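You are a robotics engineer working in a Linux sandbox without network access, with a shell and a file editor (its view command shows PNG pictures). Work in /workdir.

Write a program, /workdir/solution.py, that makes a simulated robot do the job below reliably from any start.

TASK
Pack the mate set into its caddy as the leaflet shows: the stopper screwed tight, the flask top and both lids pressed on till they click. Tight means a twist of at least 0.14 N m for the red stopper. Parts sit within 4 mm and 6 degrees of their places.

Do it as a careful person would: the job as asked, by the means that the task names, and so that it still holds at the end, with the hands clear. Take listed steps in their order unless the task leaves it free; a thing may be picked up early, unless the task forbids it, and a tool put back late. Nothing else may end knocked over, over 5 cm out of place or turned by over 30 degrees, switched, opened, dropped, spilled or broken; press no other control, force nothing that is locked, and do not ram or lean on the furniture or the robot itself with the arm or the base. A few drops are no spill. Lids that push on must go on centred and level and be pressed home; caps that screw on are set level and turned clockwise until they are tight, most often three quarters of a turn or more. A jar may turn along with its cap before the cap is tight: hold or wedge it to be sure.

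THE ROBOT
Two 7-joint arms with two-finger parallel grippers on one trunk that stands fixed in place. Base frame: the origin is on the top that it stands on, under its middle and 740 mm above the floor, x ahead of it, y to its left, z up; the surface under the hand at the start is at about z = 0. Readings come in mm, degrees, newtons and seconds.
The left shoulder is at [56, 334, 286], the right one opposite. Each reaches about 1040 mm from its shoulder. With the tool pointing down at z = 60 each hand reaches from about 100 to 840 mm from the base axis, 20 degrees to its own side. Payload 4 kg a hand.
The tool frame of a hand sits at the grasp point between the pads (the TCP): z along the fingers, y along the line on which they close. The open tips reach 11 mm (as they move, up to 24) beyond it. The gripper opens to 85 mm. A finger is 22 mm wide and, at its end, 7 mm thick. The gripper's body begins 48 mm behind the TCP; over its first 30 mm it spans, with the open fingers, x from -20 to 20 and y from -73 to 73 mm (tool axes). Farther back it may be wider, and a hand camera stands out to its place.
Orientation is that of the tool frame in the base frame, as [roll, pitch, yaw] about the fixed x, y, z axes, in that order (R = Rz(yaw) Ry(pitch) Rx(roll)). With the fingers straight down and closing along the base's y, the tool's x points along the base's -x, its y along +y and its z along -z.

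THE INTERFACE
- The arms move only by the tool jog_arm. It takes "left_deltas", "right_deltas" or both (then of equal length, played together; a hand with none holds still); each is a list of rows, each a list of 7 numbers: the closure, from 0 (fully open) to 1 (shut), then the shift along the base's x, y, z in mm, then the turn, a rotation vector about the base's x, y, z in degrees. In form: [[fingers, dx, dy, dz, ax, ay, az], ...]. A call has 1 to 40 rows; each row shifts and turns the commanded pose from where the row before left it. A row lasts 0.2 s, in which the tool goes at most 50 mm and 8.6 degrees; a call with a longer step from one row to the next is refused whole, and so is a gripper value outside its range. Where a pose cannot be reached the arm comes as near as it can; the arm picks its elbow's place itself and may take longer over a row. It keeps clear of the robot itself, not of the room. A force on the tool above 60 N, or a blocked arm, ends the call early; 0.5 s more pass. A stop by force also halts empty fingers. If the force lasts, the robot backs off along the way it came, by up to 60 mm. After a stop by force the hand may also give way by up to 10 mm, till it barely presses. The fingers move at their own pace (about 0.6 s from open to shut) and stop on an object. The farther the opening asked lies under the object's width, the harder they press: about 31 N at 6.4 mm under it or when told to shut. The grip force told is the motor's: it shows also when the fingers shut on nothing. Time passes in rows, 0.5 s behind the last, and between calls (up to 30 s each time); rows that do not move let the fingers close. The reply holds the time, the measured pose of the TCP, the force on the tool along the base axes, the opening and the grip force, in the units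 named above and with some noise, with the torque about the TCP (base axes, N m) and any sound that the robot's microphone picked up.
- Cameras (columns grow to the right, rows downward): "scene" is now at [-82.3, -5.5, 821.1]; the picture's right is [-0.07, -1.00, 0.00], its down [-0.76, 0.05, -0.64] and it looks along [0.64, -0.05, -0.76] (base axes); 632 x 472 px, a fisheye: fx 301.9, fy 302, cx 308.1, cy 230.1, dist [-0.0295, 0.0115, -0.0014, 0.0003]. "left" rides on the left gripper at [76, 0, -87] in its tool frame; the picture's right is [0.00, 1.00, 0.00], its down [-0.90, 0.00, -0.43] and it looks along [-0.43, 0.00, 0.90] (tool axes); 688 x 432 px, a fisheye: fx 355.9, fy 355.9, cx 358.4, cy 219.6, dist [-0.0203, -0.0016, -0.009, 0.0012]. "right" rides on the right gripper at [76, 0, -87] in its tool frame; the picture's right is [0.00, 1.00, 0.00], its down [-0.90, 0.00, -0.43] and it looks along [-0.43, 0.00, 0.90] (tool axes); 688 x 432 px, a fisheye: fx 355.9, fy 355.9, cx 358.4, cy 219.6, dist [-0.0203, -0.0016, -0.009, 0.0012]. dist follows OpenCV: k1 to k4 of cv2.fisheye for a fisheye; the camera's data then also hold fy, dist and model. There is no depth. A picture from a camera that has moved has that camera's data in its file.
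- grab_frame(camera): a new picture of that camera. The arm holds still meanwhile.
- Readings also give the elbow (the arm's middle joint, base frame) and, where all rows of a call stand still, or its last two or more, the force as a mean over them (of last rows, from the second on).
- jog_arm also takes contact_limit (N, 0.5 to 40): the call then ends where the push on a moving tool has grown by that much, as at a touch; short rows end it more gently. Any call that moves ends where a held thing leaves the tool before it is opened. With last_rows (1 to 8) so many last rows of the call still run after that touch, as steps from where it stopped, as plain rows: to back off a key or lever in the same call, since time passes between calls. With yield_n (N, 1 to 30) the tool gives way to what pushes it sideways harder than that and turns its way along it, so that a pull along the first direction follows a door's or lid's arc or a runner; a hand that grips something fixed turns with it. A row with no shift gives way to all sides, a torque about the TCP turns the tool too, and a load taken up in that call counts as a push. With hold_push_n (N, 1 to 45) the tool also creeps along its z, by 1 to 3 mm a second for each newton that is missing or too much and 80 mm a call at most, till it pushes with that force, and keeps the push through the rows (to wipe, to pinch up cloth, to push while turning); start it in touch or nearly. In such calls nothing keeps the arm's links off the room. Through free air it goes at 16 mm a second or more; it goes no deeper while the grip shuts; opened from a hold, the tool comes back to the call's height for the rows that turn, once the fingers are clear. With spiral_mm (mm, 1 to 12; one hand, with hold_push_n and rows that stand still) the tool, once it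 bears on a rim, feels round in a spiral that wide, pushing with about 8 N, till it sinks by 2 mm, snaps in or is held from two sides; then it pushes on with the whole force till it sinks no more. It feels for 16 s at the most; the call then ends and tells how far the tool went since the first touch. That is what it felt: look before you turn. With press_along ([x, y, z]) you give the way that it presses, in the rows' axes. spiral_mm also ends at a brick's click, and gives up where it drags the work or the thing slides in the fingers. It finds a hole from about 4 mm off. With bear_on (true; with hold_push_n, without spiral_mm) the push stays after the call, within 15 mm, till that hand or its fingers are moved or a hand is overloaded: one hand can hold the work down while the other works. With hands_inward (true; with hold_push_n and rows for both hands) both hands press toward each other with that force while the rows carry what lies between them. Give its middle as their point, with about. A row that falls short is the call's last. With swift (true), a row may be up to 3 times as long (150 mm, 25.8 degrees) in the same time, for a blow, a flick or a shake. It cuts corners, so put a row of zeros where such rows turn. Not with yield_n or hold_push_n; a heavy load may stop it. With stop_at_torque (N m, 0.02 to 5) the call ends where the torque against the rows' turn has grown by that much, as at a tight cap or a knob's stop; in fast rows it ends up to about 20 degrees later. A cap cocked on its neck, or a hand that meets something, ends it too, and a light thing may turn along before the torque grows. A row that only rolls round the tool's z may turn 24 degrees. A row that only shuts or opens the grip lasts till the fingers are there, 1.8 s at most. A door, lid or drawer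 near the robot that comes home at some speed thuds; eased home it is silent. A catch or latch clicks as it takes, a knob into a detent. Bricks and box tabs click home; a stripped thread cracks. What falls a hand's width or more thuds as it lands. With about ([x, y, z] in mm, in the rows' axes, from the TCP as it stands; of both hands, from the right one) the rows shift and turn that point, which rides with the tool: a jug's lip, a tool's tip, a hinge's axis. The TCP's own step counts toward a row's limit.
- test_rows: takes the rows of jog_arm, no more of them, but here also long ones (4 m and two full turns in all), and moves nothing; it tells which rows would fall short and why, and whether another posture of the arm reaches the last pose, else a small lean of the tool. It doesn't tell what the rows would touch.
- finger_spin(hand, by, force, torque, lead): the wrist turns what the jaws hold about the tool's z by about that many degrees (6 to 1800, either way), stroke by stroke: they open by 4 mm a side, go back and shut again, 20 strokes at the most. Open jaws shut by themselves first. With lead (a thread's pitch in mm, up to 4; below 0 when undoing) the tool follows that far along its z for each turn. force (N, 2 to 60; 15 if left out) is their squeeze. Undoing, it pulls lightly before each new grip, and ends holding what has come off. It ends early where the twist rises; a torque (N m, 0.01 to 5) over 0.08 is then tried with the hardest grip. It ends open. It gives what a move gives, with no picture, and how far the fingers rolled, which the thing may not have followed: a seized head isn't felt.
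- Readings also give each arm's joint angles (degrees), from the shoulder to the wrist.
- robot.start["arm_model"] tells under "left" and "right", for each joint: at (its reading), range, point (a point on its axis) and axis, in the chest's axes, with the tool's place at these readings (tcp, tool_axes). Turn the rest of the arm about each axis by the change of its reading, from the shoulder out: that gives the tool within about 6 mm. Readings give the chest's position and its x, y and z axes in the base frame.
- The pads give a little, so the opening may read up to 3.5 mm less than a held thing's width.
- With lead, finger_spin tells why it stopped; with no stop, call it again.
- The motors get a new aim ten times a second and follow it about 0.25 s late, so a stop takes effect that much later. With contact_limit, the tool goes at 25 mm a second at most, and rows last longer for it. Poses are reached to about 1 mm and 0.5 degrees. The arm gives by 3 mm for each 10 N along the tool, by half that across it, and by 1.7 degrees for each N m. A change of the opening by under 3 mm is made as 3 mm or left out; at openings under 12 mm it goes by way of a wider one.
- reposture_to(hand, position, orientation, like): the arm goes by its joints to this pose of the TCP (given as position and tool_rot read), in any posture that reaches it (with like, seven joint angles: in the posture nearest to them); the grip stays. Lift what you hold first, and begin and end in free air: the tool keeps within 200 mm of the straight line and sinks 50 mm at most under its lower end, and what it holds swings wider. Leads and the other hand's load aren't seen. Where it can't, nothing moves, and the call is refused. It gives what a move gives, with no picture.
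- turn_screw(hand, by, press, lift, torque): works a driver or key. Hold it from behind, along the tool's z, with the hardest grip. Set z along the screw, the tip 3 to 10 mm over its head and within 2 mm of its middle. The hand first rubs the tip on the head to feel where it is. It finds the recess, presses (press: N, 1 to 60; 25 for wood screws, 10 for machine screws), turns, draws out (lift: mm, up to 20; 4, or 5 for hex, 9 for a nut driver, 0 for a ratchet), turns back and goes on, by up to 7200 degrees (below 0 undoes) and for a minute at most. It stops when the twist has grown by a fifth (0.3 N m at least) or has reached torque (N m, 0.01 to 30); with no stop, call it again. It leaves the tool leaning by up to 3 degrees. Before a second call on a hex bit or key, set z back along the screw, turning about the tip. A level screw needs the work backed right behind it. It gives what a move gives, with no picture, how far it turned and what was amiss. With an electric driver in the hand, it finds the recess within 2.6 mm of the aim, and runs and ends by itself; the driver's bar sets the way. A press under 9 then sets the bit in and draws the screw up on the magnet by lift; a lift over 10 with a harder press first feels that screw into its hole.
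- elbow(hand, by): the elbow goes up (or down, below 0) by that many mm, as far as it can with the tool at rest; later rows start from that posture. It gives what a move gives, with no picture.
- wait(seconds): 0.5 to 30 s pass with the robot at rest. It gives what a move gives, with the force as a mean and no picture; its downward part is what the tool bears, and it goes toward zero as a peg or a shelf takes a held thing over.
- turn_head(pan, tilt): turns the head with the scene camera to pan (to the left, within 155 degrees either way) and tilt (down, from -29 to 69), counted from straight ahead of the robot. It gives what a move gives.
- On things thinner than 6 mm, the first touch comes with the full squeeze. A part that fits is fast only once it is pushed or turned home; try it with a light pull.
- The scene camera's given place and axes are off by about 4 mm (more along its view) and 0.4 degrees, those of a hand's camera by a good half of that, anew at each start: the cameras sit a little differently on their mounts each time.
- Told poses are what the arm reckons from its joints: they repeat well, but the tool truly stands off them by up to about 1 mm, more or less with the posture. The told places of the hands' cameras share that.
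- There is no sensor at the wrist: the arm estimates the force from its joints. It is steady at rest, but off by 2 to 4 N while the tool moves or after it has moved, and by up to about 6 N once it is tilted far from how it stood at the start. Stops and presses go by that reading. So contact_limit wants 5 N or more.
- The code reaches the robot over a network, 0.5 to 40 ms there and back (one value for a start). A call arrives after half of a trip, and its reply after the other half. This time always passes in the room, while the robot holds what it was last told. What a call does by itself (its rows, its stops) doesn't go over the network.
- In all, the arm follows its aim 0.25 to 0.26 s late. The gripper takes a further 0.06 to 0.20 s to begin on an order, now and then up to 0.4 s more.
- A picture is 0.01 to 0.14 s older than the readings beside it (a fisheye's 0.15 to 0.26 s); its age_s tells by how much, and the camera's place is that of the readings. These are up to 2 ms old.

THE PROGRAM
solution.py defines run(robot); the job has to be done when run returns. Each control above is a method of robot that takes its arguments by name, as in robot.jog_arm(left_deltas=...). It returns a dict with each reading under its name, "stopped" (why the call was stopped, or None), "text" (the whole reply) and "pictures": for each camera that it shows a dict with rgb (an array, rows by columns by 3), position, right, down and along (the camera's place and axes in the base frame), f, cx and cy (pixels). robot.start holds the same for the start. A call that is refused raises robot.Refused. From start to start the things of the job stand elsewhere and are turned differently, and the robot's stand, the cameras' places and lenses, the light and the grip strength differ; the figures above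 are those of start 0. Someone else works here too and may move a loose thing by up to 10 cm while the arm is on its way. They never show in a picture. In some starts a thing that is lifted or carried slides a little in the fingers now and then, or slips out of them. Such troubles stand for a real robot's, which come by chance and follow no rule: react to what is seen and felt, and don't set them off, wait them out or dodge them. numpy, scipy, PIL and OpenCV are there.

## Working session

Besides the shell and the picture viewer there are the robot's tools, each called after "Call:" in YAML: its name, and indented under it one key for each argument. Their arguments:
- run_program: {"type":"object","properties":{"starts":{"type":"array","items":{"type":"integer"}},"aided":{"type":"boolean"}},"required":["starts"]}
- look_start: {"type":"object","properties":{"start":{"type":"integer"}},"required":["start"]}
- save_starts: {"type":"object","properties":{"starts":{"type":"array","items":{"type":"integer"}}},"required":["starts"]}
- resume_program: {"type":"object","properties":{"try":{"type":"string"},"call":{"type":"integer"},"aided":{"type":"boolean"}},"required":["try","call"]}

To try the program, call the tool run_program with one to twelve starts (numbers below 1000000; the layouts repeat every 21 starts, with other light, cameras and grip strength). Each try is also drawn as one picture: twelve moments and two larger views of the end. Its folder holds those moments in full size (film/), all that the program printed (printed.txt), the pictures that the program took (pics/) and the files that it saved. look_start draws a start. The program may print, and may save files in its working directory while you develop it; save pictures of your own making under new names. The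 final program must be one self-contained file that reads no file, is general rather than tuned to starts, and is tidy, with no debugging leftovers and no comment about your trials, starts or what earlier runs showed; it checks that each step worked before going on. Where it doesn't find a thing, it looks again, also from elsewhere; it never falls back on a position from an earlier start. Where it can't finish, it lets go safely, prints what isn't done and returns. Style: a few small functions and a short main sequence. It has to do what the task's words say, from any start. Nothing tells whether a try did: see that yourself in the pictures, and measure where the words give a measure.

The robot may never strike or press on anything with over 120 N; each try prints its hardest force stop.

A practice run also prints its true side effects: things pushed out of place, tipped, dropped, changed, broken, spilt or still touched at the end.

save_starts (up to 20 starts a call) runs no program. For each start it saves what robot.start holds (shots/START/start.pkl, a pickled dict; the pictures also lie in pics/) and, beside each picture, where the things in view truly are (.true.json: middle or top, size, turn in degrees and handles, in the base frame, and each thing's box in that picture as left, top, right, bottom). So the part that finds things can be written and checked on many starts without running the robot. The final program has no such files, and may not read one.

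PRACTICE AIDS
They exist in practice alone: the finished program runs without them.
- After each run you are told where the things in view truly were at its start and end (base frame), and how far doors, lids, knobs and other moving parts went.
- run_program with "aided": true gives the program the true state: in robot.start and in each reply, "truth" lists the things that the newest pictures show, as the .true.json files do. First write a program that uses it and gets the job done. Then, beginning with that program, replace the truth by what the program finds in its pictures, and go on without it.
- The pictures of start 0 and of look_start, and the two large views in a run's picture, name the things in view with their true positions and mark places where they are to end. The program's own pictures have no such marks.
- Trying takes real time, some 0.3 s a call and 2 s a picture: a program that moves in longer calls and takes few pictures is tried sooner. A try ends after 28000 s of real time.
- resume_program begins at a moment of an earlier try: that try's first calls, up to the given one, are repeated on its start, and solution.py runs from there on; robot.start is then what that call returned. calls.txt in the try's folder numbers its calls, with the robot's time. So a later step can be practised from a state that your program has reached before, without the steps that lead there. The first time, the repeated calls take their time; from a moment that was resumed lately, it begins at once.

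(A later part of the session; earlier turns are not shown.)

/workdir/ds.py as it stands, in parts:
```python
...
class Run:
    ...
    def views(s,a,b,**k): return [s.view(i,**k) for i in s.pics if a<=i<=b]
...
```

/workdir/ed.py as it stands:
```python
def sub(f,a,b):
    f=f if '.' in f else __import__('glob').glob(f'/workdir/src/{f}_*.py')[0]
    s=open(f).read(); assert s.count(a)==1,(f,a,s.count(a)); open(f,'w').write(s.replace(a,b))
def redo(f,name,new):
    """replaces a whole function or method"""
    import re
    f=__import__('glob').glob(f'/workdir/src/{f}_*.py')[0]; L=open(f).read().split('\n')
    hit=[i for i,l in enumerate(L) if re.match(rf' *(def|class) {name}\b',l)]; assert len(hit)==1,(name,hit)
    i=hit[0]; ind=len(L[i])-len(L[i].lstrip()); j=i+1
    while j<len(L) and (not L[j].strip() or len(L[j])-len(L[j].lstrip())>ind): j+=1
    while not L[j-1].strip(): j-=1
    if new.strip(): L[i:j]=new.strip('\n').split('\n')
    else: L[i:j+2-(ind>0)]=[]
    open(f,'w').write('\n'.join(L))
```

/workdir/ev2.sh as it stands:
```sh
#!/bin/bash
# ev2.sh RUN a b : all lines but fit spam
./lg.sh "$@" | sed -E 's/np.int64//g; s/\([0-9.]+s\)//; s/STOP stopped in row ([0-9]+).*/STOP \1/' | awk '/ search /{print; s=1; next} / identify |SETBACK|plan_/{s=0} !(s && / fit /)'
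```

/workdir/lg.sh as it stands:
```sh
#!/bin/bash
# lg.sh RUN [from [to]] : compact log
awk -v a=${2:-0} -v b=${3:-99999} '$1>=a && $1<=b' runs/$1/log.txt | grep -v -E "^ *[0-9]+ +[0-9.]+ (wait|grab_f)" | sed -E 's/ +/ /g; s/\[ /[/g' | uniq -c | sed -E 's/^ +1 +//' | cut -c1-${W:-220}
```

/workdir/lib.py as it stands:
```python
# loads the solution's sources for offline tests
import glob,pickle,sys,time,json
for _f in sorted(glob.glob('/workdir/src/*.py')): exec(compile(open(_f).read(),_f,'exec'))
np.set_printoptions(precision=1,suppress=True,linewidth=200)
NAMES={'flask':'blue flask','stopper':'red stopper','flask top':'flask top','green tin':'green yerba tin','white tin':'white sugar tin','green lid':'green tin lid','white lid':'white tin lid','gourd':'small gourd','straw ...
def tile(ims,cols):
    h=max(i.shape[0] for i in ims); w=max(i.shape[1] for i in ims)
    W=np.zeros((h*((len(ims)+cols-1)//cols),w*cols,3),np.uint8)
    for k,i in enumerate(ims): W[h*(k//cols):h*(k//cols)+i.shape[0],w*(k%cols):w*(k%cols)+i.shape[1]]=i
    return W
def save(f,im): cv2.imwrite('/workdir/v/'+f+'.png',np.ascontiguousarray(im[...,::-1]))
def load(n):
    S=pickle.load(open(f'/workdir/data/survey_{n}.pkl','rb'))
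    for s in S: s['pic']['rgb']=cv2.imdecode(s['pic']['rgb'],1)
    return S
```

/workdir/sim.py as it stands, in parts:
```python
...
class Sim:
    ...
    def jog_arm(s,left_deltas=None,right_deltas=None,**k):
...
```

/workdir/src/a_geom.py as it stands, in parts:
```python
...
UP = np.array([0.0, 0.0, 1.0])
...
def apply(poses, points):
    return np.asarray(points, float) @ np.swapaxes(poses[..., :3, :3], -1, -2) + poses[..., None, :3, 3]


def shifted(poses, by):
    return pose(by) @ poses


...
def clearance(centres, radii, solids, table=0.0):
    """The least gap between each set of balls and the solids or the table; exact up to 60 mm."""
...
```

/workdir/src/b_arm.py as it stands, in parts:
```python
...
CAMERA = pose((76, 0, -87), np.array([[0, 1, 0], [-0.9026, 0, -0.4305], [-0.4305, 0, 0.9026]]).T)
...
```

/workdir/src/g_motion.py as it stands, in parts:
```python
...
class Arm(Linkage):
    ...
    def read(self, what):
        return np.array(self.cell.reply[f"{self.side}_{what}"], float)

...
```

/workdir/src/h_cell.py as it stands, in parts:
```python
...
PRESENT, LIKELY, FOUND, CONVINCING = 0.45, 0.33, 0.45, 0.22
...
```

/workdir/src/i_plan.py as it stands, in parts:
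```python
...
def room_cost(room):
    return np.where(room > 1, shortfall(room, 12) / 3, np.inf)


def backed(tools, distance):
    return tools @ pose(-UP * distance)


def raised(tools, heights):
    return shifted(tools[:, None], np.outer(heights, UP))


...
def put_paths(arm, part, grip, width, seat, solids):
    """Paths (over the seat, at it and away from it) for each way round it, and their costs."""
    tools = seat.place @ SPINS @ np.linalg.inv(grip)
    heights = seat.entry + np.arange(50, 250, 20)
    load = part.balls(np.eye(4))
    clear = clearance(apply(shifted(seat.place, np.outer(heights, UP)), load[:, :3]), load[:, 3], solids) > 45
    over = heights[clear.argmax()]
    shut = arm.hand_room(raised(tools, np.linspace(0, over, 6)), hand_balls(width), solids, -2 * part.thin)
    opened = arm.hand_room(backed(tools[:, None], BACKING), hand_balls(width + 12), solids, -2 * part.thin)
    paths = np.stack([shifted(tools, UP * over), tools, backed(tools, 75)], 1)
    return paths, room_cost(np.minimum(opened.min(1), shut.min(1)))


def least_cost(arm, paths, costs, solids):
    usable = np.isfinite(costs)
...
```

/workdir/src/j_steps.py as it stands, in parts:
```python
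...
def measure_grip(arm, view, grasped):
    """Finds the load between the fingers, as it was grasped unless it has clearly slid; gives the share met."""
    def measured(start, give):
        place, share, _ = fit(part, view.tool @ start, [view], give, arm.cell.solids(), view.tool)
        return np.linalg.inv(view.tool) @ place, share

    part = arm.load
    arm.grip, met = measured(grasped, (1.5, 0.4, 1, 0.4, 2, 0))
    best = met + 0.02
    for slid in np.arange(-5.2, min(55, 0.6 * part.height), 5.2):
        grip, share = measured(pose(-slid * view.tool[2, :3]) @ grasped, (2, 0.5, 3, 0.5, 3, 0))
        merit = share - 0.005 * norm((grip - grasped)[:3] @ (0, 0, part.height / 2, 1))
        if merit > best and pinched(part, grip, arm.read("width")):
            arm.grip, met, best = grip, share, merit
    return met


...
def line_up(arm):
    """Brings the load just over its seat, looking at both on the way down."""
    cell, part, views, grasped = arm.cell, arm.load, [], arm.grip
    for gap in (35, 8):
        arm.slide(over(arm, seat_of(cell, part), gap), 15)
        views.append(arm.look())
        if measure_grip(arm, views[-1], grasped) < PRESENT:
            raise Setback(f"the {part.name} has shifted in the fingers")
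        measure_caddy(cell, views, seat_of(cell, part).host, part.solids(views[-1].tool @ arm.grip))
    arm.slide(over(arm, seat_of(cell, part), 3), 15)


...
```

```bash
cd /workdir && W=170 ./ev2.sh 041_start155 120 131 | grep -v "travel>hop" | tail -5;  W=170 ./ev2.sh 041_start155 345 372 | grep -v "travel>hop" | tail -16; echo; W=170 ./ev2.sh 041_start158 272 298 | grep -v "travel>hop" | tail -15; echo;  W=170 ./ev2.sh 041_start159 400 430 | grep -E "search|SETB|identify|fit"; W=170 ./ev2.sh 041_start159 520 545 | grep -E "search|SETB|identify|fit"
```

```text
128 254.6 jog_ar move>pick>reach_for>slide l p[554.7 85.8 46. ] F[-0.9 -0.8 1. ] w53.1
129 256.3 jog_ar move>pick>reach_for>fingers l p[555.6 86. 46.2] F[-0.7 -0.8 0.3] w0.0
129 256.3 SETBACK the stopper isn't where it was
130 257.6 jog_ar recover>let_go>fingers l p[555.5 86. 46.2] F[-0.7 -0.9 0.4] w11.9
131 259.5 jog_ar recover>let_go>slide l p[556.5 84. 121.4] F[-0.2 0. -1.3] w11.9
348 803.1 jog_ar put>insert>line_up>slide r p[525.6 228. 123. ] F[1. -0.7 2.2] w43.6
350 804.1 measure_grip white tin share 0.79 grip [53.7 0.3 47.1] was [53.6 0.2 47.2] tilted 0.2 [521.8 244. 96.3] T0 err[-0.2 -1. 0.3] t1 
350 804.1 fit caddy v2 share 0.94 [551.9 258. 22.7] T0 err[-0.1 0. -0.3] t0 
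351 805.9 jog_ar put>insert>line_up>slide r p[525.1 226.4 118.8] F[0.9 -0.9 2.4] w43.6
352 808.8 jog_ar put>insert>lower>feel r p[524.9 226.4 82.4] F[0.3 -1.1 3.5] w43.6 STOP 12
353 810.1 jog_ar put>insert>let_go>fingers r p[524.9 226.4 82.4] F[0.7 -0.9 3.4] w55.4
354 811.9 jog_ar put>insert>let_go>slide r p[539.8 161.4 117.7] F[0.5 -3.2 1.1] w55.4
356 812.9 fit caddy v1 share 0.96 [551.9 257.6 23. ] T0 err[-0.1 -0.4 -0. ] t0 
356 812.9 seen_at_seat white tin False False [521. 242.5 55.4] T0 err[-1. -0.5 0.4] t0 like 0.31 off [0.4 0.4 0.9] 
356 812.9 SETBACK the white tin doesn't seem to sit right
356 812.9 plan_move white tin right (25, 180) h72 cost 1.4 
357 815.3 jog_ar move>inspect>look_round>fingers r p[539.7 161.6 117.6] F[0.4 -3.2 1.1] w85.1
364 825.5 fit caddy v2 share 0.97 [550.9 258.8 22.7] T0 err[-1.1 0.8 -0.3] t0 
364 825.5 seen_at_seat white tin True True [520.4 242.9 56. ] T0 err[-1.6 -0.1 1. ] t0 like 0.55 off [-0.1 1.1 1.6] 
364 825.5 plan_move green tin left (25, 180) h70 cost 1.2 
367 836.1 jog_ar move>inspect>look_round>fingers l p[226.7 615.2 373. ] F[0.1 -0.8 -0.3] w85.1

277 641.0 measure_grip white tin share 0.79 grip [53.1 -0. 47.2] was [54. 0.2 45.2] tilted 1.4 [570.5 122.9 96.1] T0 err[-1.5 -0.1 1.1] t1 
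277 641.0 fit caddy v2 share 0.93 [545.8 146.8 22.8] T0 err[-2.2 -0.2 -0.2] t0 
278 642.8 jog_ar put>insert>line_up>slide r p[554. 121.8 118. ] F[0.9 -1.2 1.1] w43.6
279 645.7 jog_ar put>insert>lower>feel r p[554.3 122.1 82. ] F[1. -0.7 3.2] w43.6 STOP 12
280 647.0 jog_ar put>insert>let_go>fingers r p[554.3 122.1 81.9] F[0.9 -0.5 3.2] w55.5
281 648.9 jog_ar put>insert>let_go>slide r p[488.3 118.8 117.4] F[0.8 -1.3 2.3] w55.5
283 649.9 fit caddy v1 share 0.92 [545.5 146.6 22.7] T0 err[-2.5 -0.4 -0.3] t0 
283 649.9 seen_at_seat white tin False False [570.6 122.8 55.4] T0 err[-1.4 -0.2 0.4] t0 like 0.32 off [0.6 0.6 1.2] 
283 649.9 SETBACK the white tin doesn't seem to sit right
283 649.9 plan_move white tin left (0, 0) h69 cost 1.0 
286 659.1 jog_ar move>inspect>look_round>fingers l p[226.4 615.7 372.5] F[-0.3 0.4 0.3] w85.2
294 674.3 fit caddy v2 share 0.95 [546.9 147.6 23.8] T0 err[-1.1 0.6 0.8] t0 
294 674.3 seen_at_seat white tin True True [571.4 123. 56. ] T1 err[-0.6 0. 1. ] t0 like 0.56 off [1.3 -0.8 0.7] 
294 674.3 plan_move green tin left (12, 180) h77 cost 0.9 
295 676.6 jog_ar move>inspect>look_round>fingers l p[570.4 117.1 167.6] F[0.6 1.3 0.6] w85.2

406 837.8 search white lid v2 [0.7, 0.44, 0.39, 0.29] [210.2 81.7 16.4] T8 err[-0.8 0.7 -2.6] t12 
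406 837.8 identify white lid [210.7 81.4 16.9] T13 err[-0.3 0.4 -2.1] t12 share 0.47 like 0.69 
410 847.1 fit white lid v3 share 0.41 [210.6 81.6 16.9] T13 err[-0.4 0.6 -2.1] t12 
410 847.1 SETBACK the white lid isn't where it was
422 872.6 search white lid v2 [0.72, 0.44, 0.36, 0.27] [210.3 81.3 16. ] T9 err[-0.7 0.3 -3. ] t12 
422 872.6 identify white lid [211. 81.1 17.8] T13 err[0. 0.1 -1.2] t12 share 0.83 like 0.72 
426 879.7 fit white lid v3 share 0.81 [210.9 81.2 17.8] T13 err[-0.1 0.2 -1.2] t12 
528 1043.8 search brush v2 [0.63, 0.37, 0.37, 0.34] [150. 201.7 81.2] T2 err[1. 0.7 -1.8] t3 
528 1043.8 identify brush [151.1 201.6 82.1] T1 err[2.1 0.6 -0.9] t3 share 0.74 like 0.62 
532 1049.2 fit brush v3 share 0.40 [149.4 200.5 81.7] T3 err[0.4 -0.5 -1.3] t3 
532 1049.2 SETBACK the brush isn't where it was
542 1066.6 search brush v2 [0.67, 0.39, 0.34, 0.34] [151.1 201.6 82.1] T1 err[2.1 0.6 -0.9] t3 
542 1066.6 identify brush [148.2 200.5 81.8] T3 err[-0.8 -0.5 -1.2] t3 share 0.83 like 0.67 
```

```bash
cd /workdir && python3 - <<'EOF'
import pickle,glob
for f in sorted(glob.glob('runs/041_*/calls.pkl'))[:12]:
    s,C=pickle.load(open(f,'rb'))
    for n,k,r in C:
        if n=='finger_spin': print(f[5:17],k['by'],r['fingers rolled'],str(r['stopped'])[:150],r.get(k['hand']+'_torque'),r.get(('left' if k['hand']=='right' else 'right')+'_torque'),r.get('heard'))
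for n,k,r in C:
    if n=='finger_spin': print(r['text'][:1500]); print([x for x in r])
EOF
python3 ds.py 041_start152 355 358 1
```

```text
041_start151 1300 896.0 the twist at the wrist rose to the torque asked for [0.09, 0.06, 0.09] [0.05, 0.14, -0.68] None
041_start152 1300 830.0 None [0.37, -0.11, 0.13] [0.01, -0.36, -0.24] None
041_start152 1300 71.0 the twist at the wrist rose to the torque asked for [0.23, 0.0, -0.01] [0.05, -0.36, -0.3] None
041_start153 1300 891.0 the twist at the wrist rose to the torque asked for [-0.09, 0.11, 0.07] [-0.23, -0.24, -0.43] None
041_start154 1300 889.0 the twist at the wrist rose to the torque asked for [-0.27, 0.48, 0.06] [-0.12, 0.28, -0.27] None
041_start155 1300 902.0 the twist at the wrist rose to the torque asked for [-0.31, -0.16, 0.0] [-0.12, 0.23, -0.12] None
041_start156 1300 880.0 the twist at the wrist rose to the torque asked for [0.22, 0.32, 0.09] [-0.18, -0.26, -0.27] None
041_start158 1300 880.0 None [0.08, -0.13, 0.02] [-0.1, 0.13, -0.49] None
041_start158 1300 11.0 the twist at the wrist rose to the torque asked for [-0.02, 0.13, 0.06] [0.03, 0.19, -0.43] None
041_start159 1300 886.0 the twist at the wrist rose to the torque asked for [0.25, -0.43, 0.03] [0.16, 0.14, 0.35] None
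041_start160 1300 889.0 the twist at the wrist rose to the torque asked for [0.42, -0.13, 0.19] [0.26, 0.31, -0.05] None
041_start161 1300 901.0 the twist at the wrist rose to the torque asked for [0.29, -0.08, -0.07] [0.71, 0.11, -0.29] None
041_start162 1300 790.0 None [-0.37, -0.49, -0.1] [0.29, -0.06, -0.43] None
041_start162 1300 99.0 the twist at the wrist rose to the torque asked for [-0.02, -0.44, -0.06] [0.33, 0.02, -0.47] None
clock: 476.2
left_position: [552.0, 13.9, 77.0]
left_tool_rot: [179.9, 65.3, 68.4]
left_wrist_force: [1.9, 0.4, -0.1]
left_mean force: [1.77, 0.33, 0.12]
left_torque: [0.29, -0.06, -0.43]
left_width: 57.2
left_grasp_force: 43.2
left_joint angles: [3.2, 68.2, -3.8, 70.7, -58.9, 79.5, -40.8]
left_elbow: [449.8, 313.0, 442.0]
right_position: [547.0, 0.9, 203.8]
right_tool_rot: [179.9, 0.0, -130.4]
right_wrist_force: [-0.7, 1.9, -0.4]
right_mean force: [-0.35, 1.72, -0.52]
right_torque: [-0.37, -0.49, -0.1]
right_width: 51.6
right_grasp_force: 0.1
right_joint angles: [46.7, 44.0, 27.2, 63.2, -19.1, 76.9, -152.4]
right_elbow: [265.9, -120.0, 587.1]
chest position: [0.0, -0.1, 285.7]
chest axes: [[1.0, 0.0, 0.0], [0.0, 1.0, 0.0], [0.0, 0.0, 1.0]]
head pan, tilt: [-0.1, 58.1]
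fingers rolled: 790.0
strokes: 5
['stopped', 'text', 'clock', 'left_position', 'left_tool_rot', 'left_wrist_force', 'left_mean force', 'left_torque', 'left_width', 'left_grasp_force', 'left_joint angles', 'left_elbow', 'right_position', 'right_tool_rot', 'right_wrist_force', 'right_mean force', 'right_torque', 'right_width', 'right_grasp_force', 'right_joint angles', 'right_elbow', 'chest position', 'chest axes', 'head pan, tilt', 'fingers rolled', 'strokes', 'truth', 'pictures']
clock: 502.6
left_position: [551.8, 13.7, 77.0]
left_tool_rot: [-180.0, 65.2, 68.5]
left_wrist_force: [1.1, -0.6, 0.2]
left_mean force: [0.88, -0.35, 0.23]
left_torque: [0.33, 0.02, -0.47]
left_width: 57.2
left_grasp_force: 43.8
left_joint angles: [3.3, 68.2, -3.8, 70.8, -58.9, 79.4, -40.8]
left_elbow: [450.0, 313.1, 442.9]
right_position: [547.0, 0.7, 204.4]
right_tool_rot: [-179.5, -0.4, -2.8]
right_wrist_force: [-0.3, 0.8, -0.5]
right_mean force: [-0.14, 0.57, -0.39]
right_torque: [-0.02, -0.44, -0.06]
right_width: 51.6
right_grasp_force: 0.1
right_joint angles: [33.2, 42.2, -1.6, 63.3, 1.0, 73.9, -37.4]
right_elbow: [299.0, -179.9, 598.0]
chest position: [0.0, -0.1, 285.7]
chest axes: [[1.0, 0.0, 0.0], [0.0, 1.0, 0.0], [0.0, 0.0, 1.0]]
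head pan, tilt: [-0.1, 58.1]
fingers rolled: 99.0
strokes: 3
stopped: the twist at the wrist rose to the torque asked for
['stopped', 'text', 'clock', 'left_position', 'left_tool_rot', 'left_wrist_force', 'left_mean force', 'left_torque', 'left_width', 'left_grasp_force', 'left_joint angles', 'left_elbow', 'right_position', 'right_tool_rot', 'right_wrist_force', 'right_mean force', 'right_torque', 'right_width', 'right_grasp_force', 'right_joint angles', 'right_elbow', 'chest position', 'chest axes', 'head pan, tilt', 'fingers rolled', 'strokes', 'truth', 'pictures']
```

View /workdir/v/a.png

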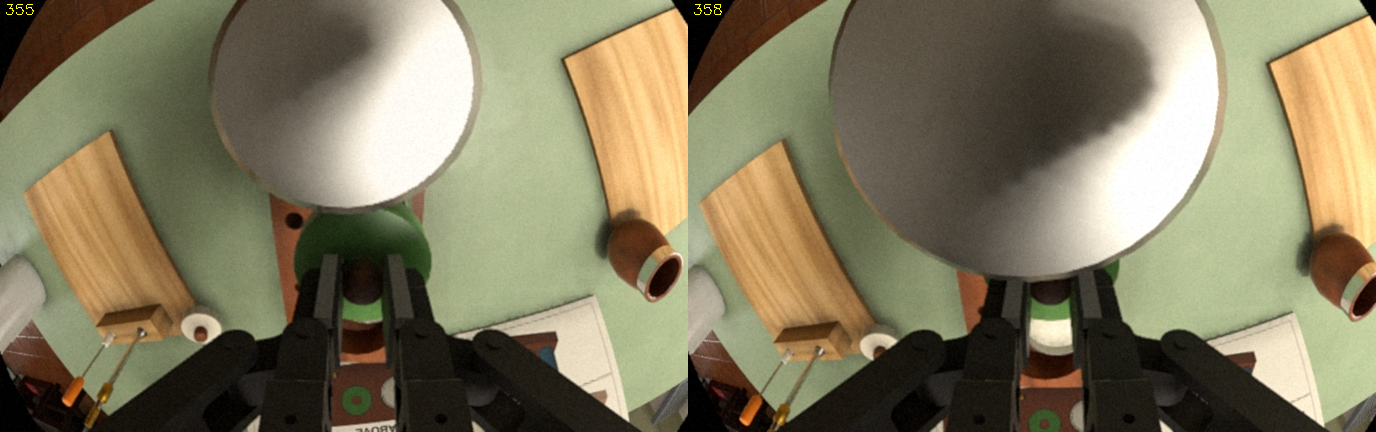

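```bash
cd /workdir && python3 - <<'EOF'
exec(open('ed.py').read())
sub('i','''    paths = np.stack([shifted(tools, UP * over), tools, backed(tools, 75)], 1)
    return paths, room_cost(np.minimum(opened.min(1), shut.min(1)))
''','''    paths = np.stack([shifted(tools, UP * over), tools, backed(tools, 75)], 1)
    foot, eyes = apply(seat.place, [UP * (seat.entry + 15)])[0], (raised(tools, [seat.entry + 8]) @ CAMERA)[..., :3, 3]
    hidden = clearance(foot + (eyes - foot) * np.linspace(0.2, 1, 9)[:, None], 0, solids) < 0
    return paths, room_cost(np.minimum(opened.min(1), shut.min(1))) + 1.5 * hidden
''')
sub('j','''    for slid in np.arange(-5.2, min(55, 0.6 * part.height), 5.2):''','''    for slid in np.arange(-5.2, min(55, 0.6 * part.height), 5.2) if met else ():''')
sub('j','''        if measure_grip(arm, views[-1], grasped) < PRESENT:''','''        if 0 < measure_grip(arm, views[-1], grasped) < PRESENT:''')
sub('j','''    """Finds the load between the fingers, as it was grasped unless it has clearly slid; gives the share met."""''','''    """Finds the load between the fingers, as it was grasped unless it has clearly slid.

    Gives the share of its outline that is met, which is zero where it is hidden.
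    """''')
EOF
grep -n "finger_spin" runs/041_start151/calls.txt runs/041_start158/calls.txt; grep -E "finger" runs/041_start151/log.txt runs/041_start158/log.txt | grep -v "fingers [lr]" | grep -v TEXT | cut -c1-150
cat > solution.py <<'EOF'
import numpy as np
def run(robot):
    s = robot.start
    side = min(("left", "right"), key=lambda a: -s[a + "_position"][2]); other = "left" if side == "right" else "right"
    still = [[1, 0, 0, 0, 0, 0, 0]]
    r0 = robot.jog_arm(**{side + "_deltas": still * 8}); out = []
    for k in range(40):
        r = robot.jog_arm(**{side + "_deltas": [[1, 0, 0, 0, 0, 0, -0.3]] + still * 3})
        t = r[side + "_torque"][2] - r0[side + "_torque"][2]
        out.append(f"{(r[side + '_tool_rot'][2] - r0[side + '_tool_rot'][2]):.1f}:{t:.2f}/{r[other + '_torque'][2] - r0[other + '_torque'][2]:.2f}")
        if abs(t) > 0.7 or r.get("heard"): break
    print(side, r.get("heard"), *out)
EOF
```

```text
runs/041_start151/calls.txt:157:157 371.7 s finger_spin
runs/041_start158/calls.txt:161:161 370.3 s finger_spin
runs/041_start158/calls.txt:162:162 392.6 s finger_spin
runs/041_start151/log.txt: 157  371.7 finger pack>screw>tighten r p[338.9 -62.7 202.2] F[ 0.2 -0.9  1. ] w51.7 STOP the twist at the wrist rose to the
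runs/041_start158/log.txt: 161  370.3 finger pack>screw>tighten l p[521.8 253.6 204.8] F[-0.9 -0.3  0.7] w51.6
runs/041_start158/log.txt: 162  392.6 finger pack>screw>tighten l p[521.7 253.4 204.6] F[0.8 0.3 0.9] w51.6 STOP the twist at the wrist rose to the to
runs/041_start158/log.txt: 351  780.4 SETBACK the green lid slipped out of the fingers
runs/041_start158/log.txt: 425  917.2 SETBACK the white lid slipped out of the fingers
```

```bash
cd /workdir && ls && tail -40 solution.py
```

```text
__pycache__
bench.py
build.sh
data
devwrap.py
dropwrap.py
ds.py
ed.py
ev.sh
ev2.sh
fake.py
keep
keep.sh
lg.sh
lib.py
mkreplay.py
mkresume.py
mont.py
old
par.sh
pics
runs
shots
sim.py
solution.py
src
start0
t_100.py
t_103.py
t_103b.py
t_103c.py
t_116.py
t_135.py
t_135b.py
t_a.py
t_again.py
t_b.py
t_b2.py
t_b3.py
t_band.py
t_c2.py
t_c3.py
t_cloth.py
t_col.py
t_crops.py
t_cup.py
t_d2.py
t_dbg.py
t_drops.py
t_far.py
t_far2.py
t_fit.py
t_flush.py
t_grip0.py
t_grip1.py
t_grip2.py
t_id.py
t_id2.py
t_id3.py
t_lean.py
t_lid.py
t_mc.py
t_mc2.py
t_mg.py
t_mkworld.py
t_moved.py
t_opt.py
t_plan.py
t_prof.py
t_prof2.py
t_r2.py
t_route.py
t_show.py
t_slide.py
t_slide2.py
t_snap.py
t_straw.py
t_straw2.py
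t_straw3.py
t_straw4.py
t_straw5.py
t_surv.py
t_surv2.py
t_tab.py
t_thin.py
t_v.py
t_v2.py
t_wb.py
truthtab.py
v
x_brush.py
import numpy as np
def run(robot):
    s = robot.start
    side = min(("left", "right"), key=lambda a: -s[a + "_position"][2]); other = "left" if side == "right" else "right"
    still = [[1, 0, 0, 0, 0, 0, 0]]
    r0 = robot.jog_arm(**{side + "_deltas": still * 8}); out = []
    for k in range(40):
        r = robot.jog_arm(**{side + "_deltas": [[1, 0, 0, 0, 0, 0, -0.3]] + still * 3})
        t = r[side + "_torque"][2] - r0[side + "_torque"][2]
        out.append(f"{(r[side + '_tool_rot'][2] - r0[side + '_tool_rot'][2]):.1f}:{t:.2f}/{r[other + '_torque'][2] - r0[other + '_torque'][2]:.2f}")
        if abs(t) > 0.7 or r.get("heard"): break
    print(side, r.get("heard"), *out)
```

Call:
resume_program:
  try: "041_start151"
  call: 157

```text
start 151: the program ran to its end; ended at 424 s after 39 calls; force stops 0; side effects: mt flask is still touched; mt stopper is still touched; picture: runs/042_start151/film.png
truly, at the start (base frame, mm): mate caddy middle [436.0, -15.0, 23.0], turned 30.0 degrees; blue flask middle [357.0, -374.0, 91.0], turned -131.0 degrees; green yerba tin middle [401.0, 239.0, 58.0], turned 8.0 degrees; white sugar tin middle [402.0, 356.0, 51.0], turned -145.0 degrees; small gourd middle [339.0, -223.0, 47.0], turned 79.0 degrees; metal straw middle [341.0, 306.0, 92.0], turned 80.0 degrees; straw brush middle [353.0, 362.0, 83.0], turned 80.0 degrees; red stopper middle [543.0, -280.0, 23.0], turned 18.0 degrees; flask top middle [473.0, -378.0, 35.0], turned 90.0 degrees; green tin lid middle [562.0, 402.0, 19.0], turned 46.0 degrees; white tin lid middle [498.0, 198.0, 20.0], turned -54.0 degrees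; tin board middle [430.0, 321.0, 19.0], turned 80.0 degrees; flask board middle [427.0, -287.0, 4.0], turned 84.0 degrees; mate set leaflet middle [164.0, 48.0, 133.0], turned 91.0 degrees
truly, at the end (base frame, mm): mate caddy middle [436.0, -15.0, 23.0], turned 30.0 degrees; blue flask middle [339.0, -64.0, 95.0], turned -83.0 degrees; green yerba tin middle [401.0, 239.0, 58.0], turned 8.0 degrees; white sugar tin middle [402.0, 356.0, 51.0], turned -145.0 degrees; small gourd middle [339.0, -222.0, 47.0], turned 79.0 degrees; metal straw middle [341.0, 306.0, 92.0], turned 80.0 degrees; straw brush middle [353.0, 362.0, 83.0], turned 80.0 degrees; red stopper middle [339.0, -65.0, 179.0], turned -119.0 degrees; flask top middle [473.0, -378.0, 35.0], turned 90.0 degrees; green tin lid middle [562.0, 402.0, 19.0], turned 46.0 degrees; white tin lid middle [498.0, 198.0, 20.0], turned -54.0 degrees; mate set leaflet middle [164.0, 48.0, 133.0], turned 91.0 degrees; flask board middle [427.0, -287.0, 4.0], turned 84.0 degrees; tin board middle [430.0, 321.0, 19.0], turned 80.0 degrees
right None -0.2:0.11/-0.05 -0.2:0.23/-0.17 -0.4:0.19/-0.13 -0.6:0.24/-0.09 -1.0:0.41/-0.43 -1.0:0.43/-0.38 -1.2:0.50/-0.44 -1.5:0.52/-0.48 -1.7:0.44/-0.41 -2.1:0.47/-0.45 -2.6:0.43/-0.43 -2.8:0.46/-0.44 -3.2:0.38/-0.35 -3.6:0.39/-0.36 -3.9:0.43/-0.37 -3.9:0.36/-0.30 -4.2:0.44/-0.32 -4.6:0.44/-0.29 -4.9:0.44/-0.34 -5.1:0.49/-0.39 -5.1:0.48/-0.38 -5.9:0.49/-0.37 -6.0:0.47/-0.38 -6.2:0.43/-0.32 -6.4:0.52/-0.41 -7.0:0.51/-0.41 -7.0:0.54/-0.47 -7.2:0.51/-0.41 -7.7:0.62/-0.48 -7.7:0.63/-0.49 -8.2:0.57/-0.49 -8.6:0.67/-0.54 -8.7:0.65/-0.52 -9.2:0.67/-0.50 -9.2:0.55/-0.41 -9.7:0.66/-0.49 -10.0:0.68/-0.49 -10.3:0.71/-0.53
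```

```bash
cd /workdir && cat src/j_steps.py
```

```text
# ---------------------------------------------------------------- the steps

TRIES, PRESS = 8, 49.0
ORDER = ("flask", "stopper", "flask top", "white tin", "green tin", "green lid", "white lid", "gourd", "straw", "brush")


def pinched(part, grip, width):
    """Whether a part in this grip has a stretch between the pads that is as wide as the opening."""
    heights = np.linspace(0, part.height, 200)
    x, _, z = apply(grip, np.outer(heights, UP)).T
    between = (np.abs(x) < 11) & (np.abs(z - tip_reach(width) + 18) < 20)
    return 2 * part.radius_at(heights[between]).max(initial=0) > width - 2.5


def measure_grip(arm, view, grasped):
    """Finds the load between the fingers, as it was grasped unless it has clearly slid.

    Gives the share of its outline that is met, which is zero where it is hidden.
    """
    def measured(start, give):
        place, share, _ = fit(part, view.tool @ start, [view], give, arm.cell.solids(), view.tool)
        return np.linalg.inv(view.tool) @ place, share

    part = arm.load
    arm.grip, met = measured(grasped, (1.5, 0.4, 1, 0.4, 2, 0))
    best = met + 0.02
    for slid in np.arange(-5.2, min(55, 0.6 * part.height), 5.2) if met else ():
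        grip, share = measured(pose(-slid * view.tool[2, :3]) @ grasped, (2, 0.5, 3, 0.5, 3, 0))
        merit = share - 0.005 * norm((grip - grasped)[:3] @ (0, 0, part.height / 2, 1))
        if merit > best and pinched(part, grip, arm.read("width")):
            arm.grip, met, best = grip, share, merit
    return met


def reach_for(arm, part, grasp, views, keep_off=()):
    """Shuts the fingers on a part, after a last look at it."""
    cell = arm.cell
    arm.fingers(min(OPEN, grasp.width + grasp.play))
    paths, costs = pick_paths(arm, part, grasp, arm.obstacles(part) + list(keep_off))
    tool = np.linalg.inv(part.place) @ paths[arm.go(paths, costs, keep_off), 1]
    views = [*views, arm.look()]
    if part.packed:
        measure_caddy(cell, views)
    give = (1, 1, 0.7, 0.7, 0.7, 0) if part.packed else (3, 3, 3, 5, 5, 5)
    place, share, _ = fit(part, part.place, views, give, cell.solids(part))
    if share < PRESENT:
        raise Setback(f"the {part.name} isn't where it was")
    cell.settle(part, place)
    arm.slide(backed(place @ tool, 50))
    arm.slide(place @ tool, 8, contact_limit=12)
    if norm((arm.at - place @ tool)[:3, 3]) > 5:
        raise Setback(f"the hand met something on its way to the {part.name}")
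    arm.fingers(0)
    if abs(arm.read("width") - grasp.width) > 4:
        raise Setback(f"the fingers close askew on the {part.name}") if arm.read("width") > 1 else Missing(part)


def pick(arm, part, grasp, views):
    arm.cell.tried[arm, grasp.kind] += 1
    reach_for(arm, part, grasp, views)
    grip = np.linalg.inv(arm.at) @ part.place
    touch = np.linalg.inv(grasp.tool)[:3, 3] @ grip[:3, 2]
    squared = upright(grip[:3, 3] - touch * grip[:3, 2], grip[:3, 2] * (1, 0, 1)) @ pose(UP * touch)
    squared[1, 3] = 0
    arm.load, arm.grip, arm.gripped, part.packed = part, squared, arm.read("width"), False
    arm.cell.snapped, arm.cell.screwed, part.hunches = False, 0.0, part.askew(seat_of(arm.cell, part).place)
    arm.slide(shifted(arm.at, UP * 50), 12)
    if measure_grip(arm, arm.look(), squared) < PRESENT or norm((arm.grip - squared)[:3, 3]) > 15:
        arm.feel(-UP * 55, 6)
        let_go(arm)
        raise Setback(f"the {part.name} has slid in the fingers")


def drag(arm, part, grasp, views):
    """Nips a part that lies where no sound grip can be had, and drags it to a better place."""
    arm.cell.tried[arm, grasp.kind] += 1
    reach_for(arm, part, grasp, views)
    grip = np.linalg.inv(arm.at) @ part.place
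    lifted, moved = plan_drag(arm, part, grip)
    arm.slide(lifted, 6)
    arm.slide(moved, 8, contact_limit=10)
    arm.feel(-UP * (part.lowest(arm.at @ grip) + 4), 6)
    part.place = arm.at @ grip
    let_go(arm)


def roll_clear(cell, part):
    """Rolls a part that can't even be nipped a little way, under the shut fingers."""
    if not 70 < angle(part.place[:3, 2], UP) < 110:
        raise Setback(f"no grasp brings the {part.name} to its place")
    arm = min(cell.arms, key=lambda arm: least_cost(arm, *roll_paths(arm, part), cell.solids(part) + POLE))
    arm.other.park()
    arm.fingers(0)
    paths, costs = roll_paths(arm, part)
    _, start, end = paths[arm.go(paths, costs)]
    arm.slide(start, 10)
    arm.feel(-UP * 16, 5, step=1)
    arm.slide(shifted(arm.at, -UP * 2.5))
    arm.slide(shifted(arm.at, (end - start)[:3, 3]), 3)
    part.place = shifted(part.place, (end - start)[:3, 3] / 2)
    arm.slide(shifted(arm.at, UP * 60), 6)


def over(arm, seat, gap):
    """The tool's pose, turned as little as may be, with which the load hangs so far over a seat."""
    tools = shifted(seat.place, UP * (seat.entry + gap)) @ turn(2, np.arange(0, 360, 0.5)) @ np.linalg.inv(arm.grip)
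    return tools[np.argmax((tools[:, :3, :3] * arm.at[:3, :3]).sum((1, 2)))]


def line_up(arm):
    """Brings the load just over its seat, looking at both on the way down."""
    cell, part, views, grasped = arm.cell, arm.load, [], arm.grip
    for gap in (35, 8):
        arm.slide(over(arm, seat_of(cell, part), gap), 15)
        views.append(arm.look())
        if 0 < measure_grip(arm, views[-1], grasped) < PRESENT:
            raise Setback(f"the {part.name} has shifted in the fingers")
        measure_caddy(cell, views, seat_of(cell, part).host, part.solids(views[-1].tool @ arm.grip))
    arm.slide(over(arm, seat_of(cell, part), 3), 15)


def lower(arm, seat):
    """Lets the load down into its seat, feeling round for the way in if it lands on the rim; True if it is in."""
    def short():
        return (arm.at @ arm.grip)[2, 3] - seat.place[2, 3]

    allowed = min(seat.entry - 1, 5 + 5 * (seat.host is arm.cell.caddy))
    arm.feel(-UP * (short() + 18))
    if short() > allowed:
        measure_grip(arm, arm.look(), arm.grip)
    if short() > allowed:
        arm.jog([np.zeros(6)] * 3, hold_push_n=10, spiral_mm=5, press_along=[0, 0, -1])
        arm.feel(-UP * (short() + 4))
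    return short() <= allowed


def let_go(arm):
    part, arm.load = arm.load, None
    if part:
        part.place = arm.at @ arm.grip
    arm.fingers(min(OPEN, arm.read("width") + 12))
    arm.slide(backed(arm.at, 75), 15)


def carrying_cost(arm, seat):
    return put_cost(arm, arm.load, arm.grip, arm.gripped, seat, arm.obstacles())


def carry(arm, seat):
    arm.go(*put_paths(arm, arm.load, arm.grip, arm.gripped, seat, arm.obstacles()))


def set_aside(arm):
    """Sets the load down in the handiest spare place on the bare table, or else where it was taken from."""
    cell, part = arm.cell, arm.load
    seats = [*spare_seats(cell, part), Seat(None, part.place, 0, HOPELESS)]
    seat = min(seats, key=lambda seat: carrying_cost(arm, seat))
    cell.spares[part] = [other for other in seats[:-1] if other is not seat]
    carry(arm, seat)
    measure_grip(arm, arm.look(), arm.grip)
    arm.slide(over(arm, seat, 20), 15)
    arm.feel(-UP * 45, 6)
    let_go(arm)


def insert(arm):
    """Puts the load into its own seat, and sees that it sits there."""
    cell, part = arm.cell, arm.load
    arm.chances -= 1
    carry(arm, seat_of(cell, part))
    line_up(arm)
    if not lower(arm, seat_of(cell, part)):
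        raise Setback(f"the {part.name} doesn't go in")
    let_go(arm)
    if not (seen_at_seat(cell, part, [arm.look()]) and part.packed):
        raise Setback(f"the {part.name} doesn't seem to sit right")


def put(arm):
    """Puts the load into its seat while there is a chance of that, else aside."""
    arm.other.park()
    if arm.chances and np.isfinite(carrying_cost(arm, seat_of(arm.cell, arm.load))):
        insert(arm)
    else:
        set_aside(arm)


def move(cell, part):
    """Takes a part a step nearer to its seat, with the arm that suits best."""
    choice, seen = plan_move(cell, part, cell.arms), {}
    arm = choice[0] if choice else min(cell.arms, key=lambda arm: norm(arm.shoulder - part.middle))
    while arm not in seen:
        cell.tried[arm, part] += 1
        seen[arm] = inspect(arm, part)
        if part.packed:
            return
        choice = plan_move(cell, part, [arm] if len(seen) > 1 else cell.arms, arm)
        if not choice:
            return roll_clear(cell, part)
        arm, grasp, seat = choice
    cell.tried["detour", part] += not (seat and seat.host)
    if seat:
        arm.chances = 3 if seat.host else 0
        pick(arm, part, grasp, seen[arm])
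        put(arm)
    else:
        drag(arm, part, grasp, seen[arm])


def top_paths(arm, part, width, depth, leans, solids):
    """Paths down on to a part's top, for finger tips that go so deep, and their costs."""
    heading, lean, roll = grid(range(0, 360, 30), leans, range(0, 360, 30))
    wanted = (lean > 0) | (heading == 0)
    top = apply(part.place, [UP * part.height])[0]
    tools = shifted(approach(heading, lean, roll, tip_reach(width) - depth)[wanted], top)
    paths = np.stack([shifted(tools, UP * 60), tools], 1)
    return paths, room_cost(arm.hand_room(paths, hand_balls(width), solids).min(1)) + lean[wanted] / 10


def press(cell, part):
    """Presses a cap home with the shut fingers, till it clicks."""
    def paths_for(arm):
        return top_paths(arm, part, 0, 0, (0, 10, 20), cell.solids(part, seat_of(cell, part).host) + POLE)

    def effort(arm):
        return least_cost(arm, *paths_for(arm), cell.solids() + POLE) - 2 * (arm is cell.last)

    arm = min(cell.arms, key=effort)
    arm.other.park()
    arm.fingers(0)
    paths, costs = paths_for(arm)
    arm.slide(shifted(paths[arm.go(paths, costs), 1], UP * 8))
    free, push = arm.read("wrist_force")[2], 0.0
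    arm.feel(-UP * 18, step=1)
    for _ in range(14):
        missing = (PRESS / 2 if cell.snapped else PRESS) - push
        if missing < 0:
            break
        arm.jog([(0, 0, -min(4, (missing + 5) * 0.4), 0, 0, 0)] + [np.zeros(6)] * 3)
        push = arm.read("wrist_force")[2] - free
    arm.slide(shifted(arm.at, UP * 75))
    cell.tried["press", part] += push > PRESS
    if not cell.snapped and cell.tried["press", part] < 3:
        part.packed = False
        raise Setback(f"the {part.name} didn't click")


def plan_screwing(cell):
    """Which arm turns the stopper, the room that it takes, and the grasp by which the other holds the flask."""
    flask, stopper = cell.parts["flask"], cell.parts["stopper"]
    best, least = None, np.inf
    for turner, holder in (cell.arms, cell.arms[::-1]):
        solids = cell.solids(flask, stopper) + POLE
        paths, costs = top_paths(turner, stopper, 44, 13, (0,), solids)
        joints, effort = turner.postures(paths, solids)
        way = np.argmin(costs + effort + np.abs(joints[:, 1, 6]) / 200)
        if not np.isfinite(effort[way]):
            continue
        busy = turner.solids(joints[way, 1]) + [rod(*apply(paths[way, 1], [(0, 0, -45), (0, 0, -180)]), 100)]
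        for grasp in grasps(flask, (55, 65, 75, 88)):
            holding = pick_paths(holder, flask, grasp, solids + busy)
            cost = effort[way] + least_cost(holder, *holding, solids + busy) + cell.tried[holder, grasp.kind]
            best, least = ((turner, busy, grasp), cost) if cost < least else (best, least)
    return best


def tighten(arm):
    """Turns the stopper till it is tight; backs it out again if it jams too soon."""
    cell = arm.cell
    arm.fingers(0)
    for _ in range(4):
        reply = arm.do("finger_spin", hand=arm.side, by=1300, force=25, torque=0.3, lead=4)
        cell.screwed += abs(reply["fingers rolled"])
        if "torque asked" in str(reply["stopped"]):
            if cell.screwed > 500:
                return True
            arm.do("finger_spin", hand=arm.side, by=-cell.screwed - 30, force=40, lead=-4)
            cell.screwed = 0.0
            break
    return False


def screw(cell):
    """Holds the flask with one hand and screws the stopper tight with the other."""
    flask, stopper = cell.parts["flask"], cell.parts["stopper"]
    choice = plan_screwing(cell)
    if not choice:
        raise Setback("the flask can't be held while the stopper is turned")
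    turner, busy, grasp = choice
    cell.tried[turner.other, grasp.kind] += 1
    turner.park()
    reach_for(turner.other, flask, grasp, [], busy)
    turner.fingers(60)
    paths, costs = top_paths(turner, stopper, 35, 13, (0,), turner.obstacles(stopper))
    tool, before = paths[turner.go(paths, costs), 1], stopper.middle
    stopper.place, share, _ = fit(stopper, stopper.place, [turner.look()], (3, 3, 0.7, 1, 1, 0), cell.solids(stopper))
    if share < PRESENT:
        stopper.packed = False
        raise Setback("the stopper isn't on the flask")
    turner.slide(shifted(tool, stopper.middle - before), 10, contact_limit=12)
    stopper.packed = tighten(turner)
    let_go(turner)
    turner.park()
    let_go(turner.other)
    if not stopper.packed:
        raise Setback("the stopper didn't get tight")
    stopper.place = flask.place @ pose(UP * 152)


def recover(cell):
    """Draws the hands back after a setback, and looks for what is lost."""
    for arm in cell.arms:
        if arm.load:
            arm.slide(shifted(arm.at, UP * min(50, shortfall(arm.load.lowest(arm.at @ arm.grip), 230))), 12)
        elif arm.room(arm.joints) < TRAVEL_MARGIN:
            let_go(arm)
    for thing in (cell.caddy, *cell.parts.values()):
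        if thing.lost:
            find_again(cell, thing)


def pack(cell, part):
    """Brings a part to its seat and makes it fast there."""
    for arm in cell.arms:
        if arm.load:
            put(arm)
    for _ in range(4):
        if not part.packed:
            move(cell, part)
    if not part.packed:
        raise Setback(f"the {part.name} gets no nearer to its place")
    if part.name == "stopper":
        screw(cell)
    elif part.name in FIT_INTO:
        press(cell, part)


def persist(cell, step, *arguments):
    """Does a step, afresh after each setback; False if it never works."""
    for _ in range(TRIES):
        try:
            step(*arguments)
            return True
        except (Setback, cell.robot.Refused) as setback:
            print("Setback:", setback)
            with suppress(Setback, cell.robot.Refused):
                recover(cell)
    return False


def retire(arm):
    """Lets go of any load where it can't fall, and takes the hand out of the way."""
    if arm.load and not persist(arm.cell, set_aside, arm) and arm.load:
        arm.feel(-UP * 150)
        arm.feel(-UP * 150)
        let_go(arm)
    arm.park()


def run(robot):
    cell, order = Cell(robot), list(ORDER)
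    ready = persist(cell, survey, cell) and all(persist(cell, calibrate, arm) for arm in cell.arms)
    while ready and order and persist(cell, pack, cell, cell.parts[order[0]]):
        order.pop(0)
    for arm in cell.arms:
        with suppress(Setback, robot.Refused):
            retire(arm)
    print("Not done: " + ", ".join(order) if order else "The mate set is packed.")
```

```bash
cd /workdir && ./build.sh && awk 'length>120' src/*.py | head; cat build.sh; cat par.sh; time ./par.sh sim.py "6" "10" 2>&1 | tail -30
```

```text
2000 solution.py
#!/bin/bash
# build.sh [final|drop]: solution.py from src (with the logging wrapper unless final)
cd /workdir; cat src/*.py > solution.py; [ "$1" = final ] || cat devwrap.py >> solution.py; [ "$1" = drop ] && cat dropwrap.py >> solution.py; python3 -m py_compile solution.py && wc -l solution.py
#!/bin/bash
# par.sh script "args1" "args2"
export OMP_NUM_THREADS=1 OPENBLAS_NUM_THREADS=1 OPENCV_FOR_THREADS_NUM=1
python3 $1 $2 > /tmp/a 2>&1 & python3 $1 $3 > /tmp/b 2>&1; wait; cat /tmp/a /tmp/b
== 6
The mate set is packed.
clock 1006 real 81 cpu 74 calls 570 pics 99 MB 138
== 10
The mate set is packed.
clock 957 real 92 cpu 85 calls 526 pics 92 MB 134
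real	1m32.618s
user	2m38.561s
sys	0m0.388s
```

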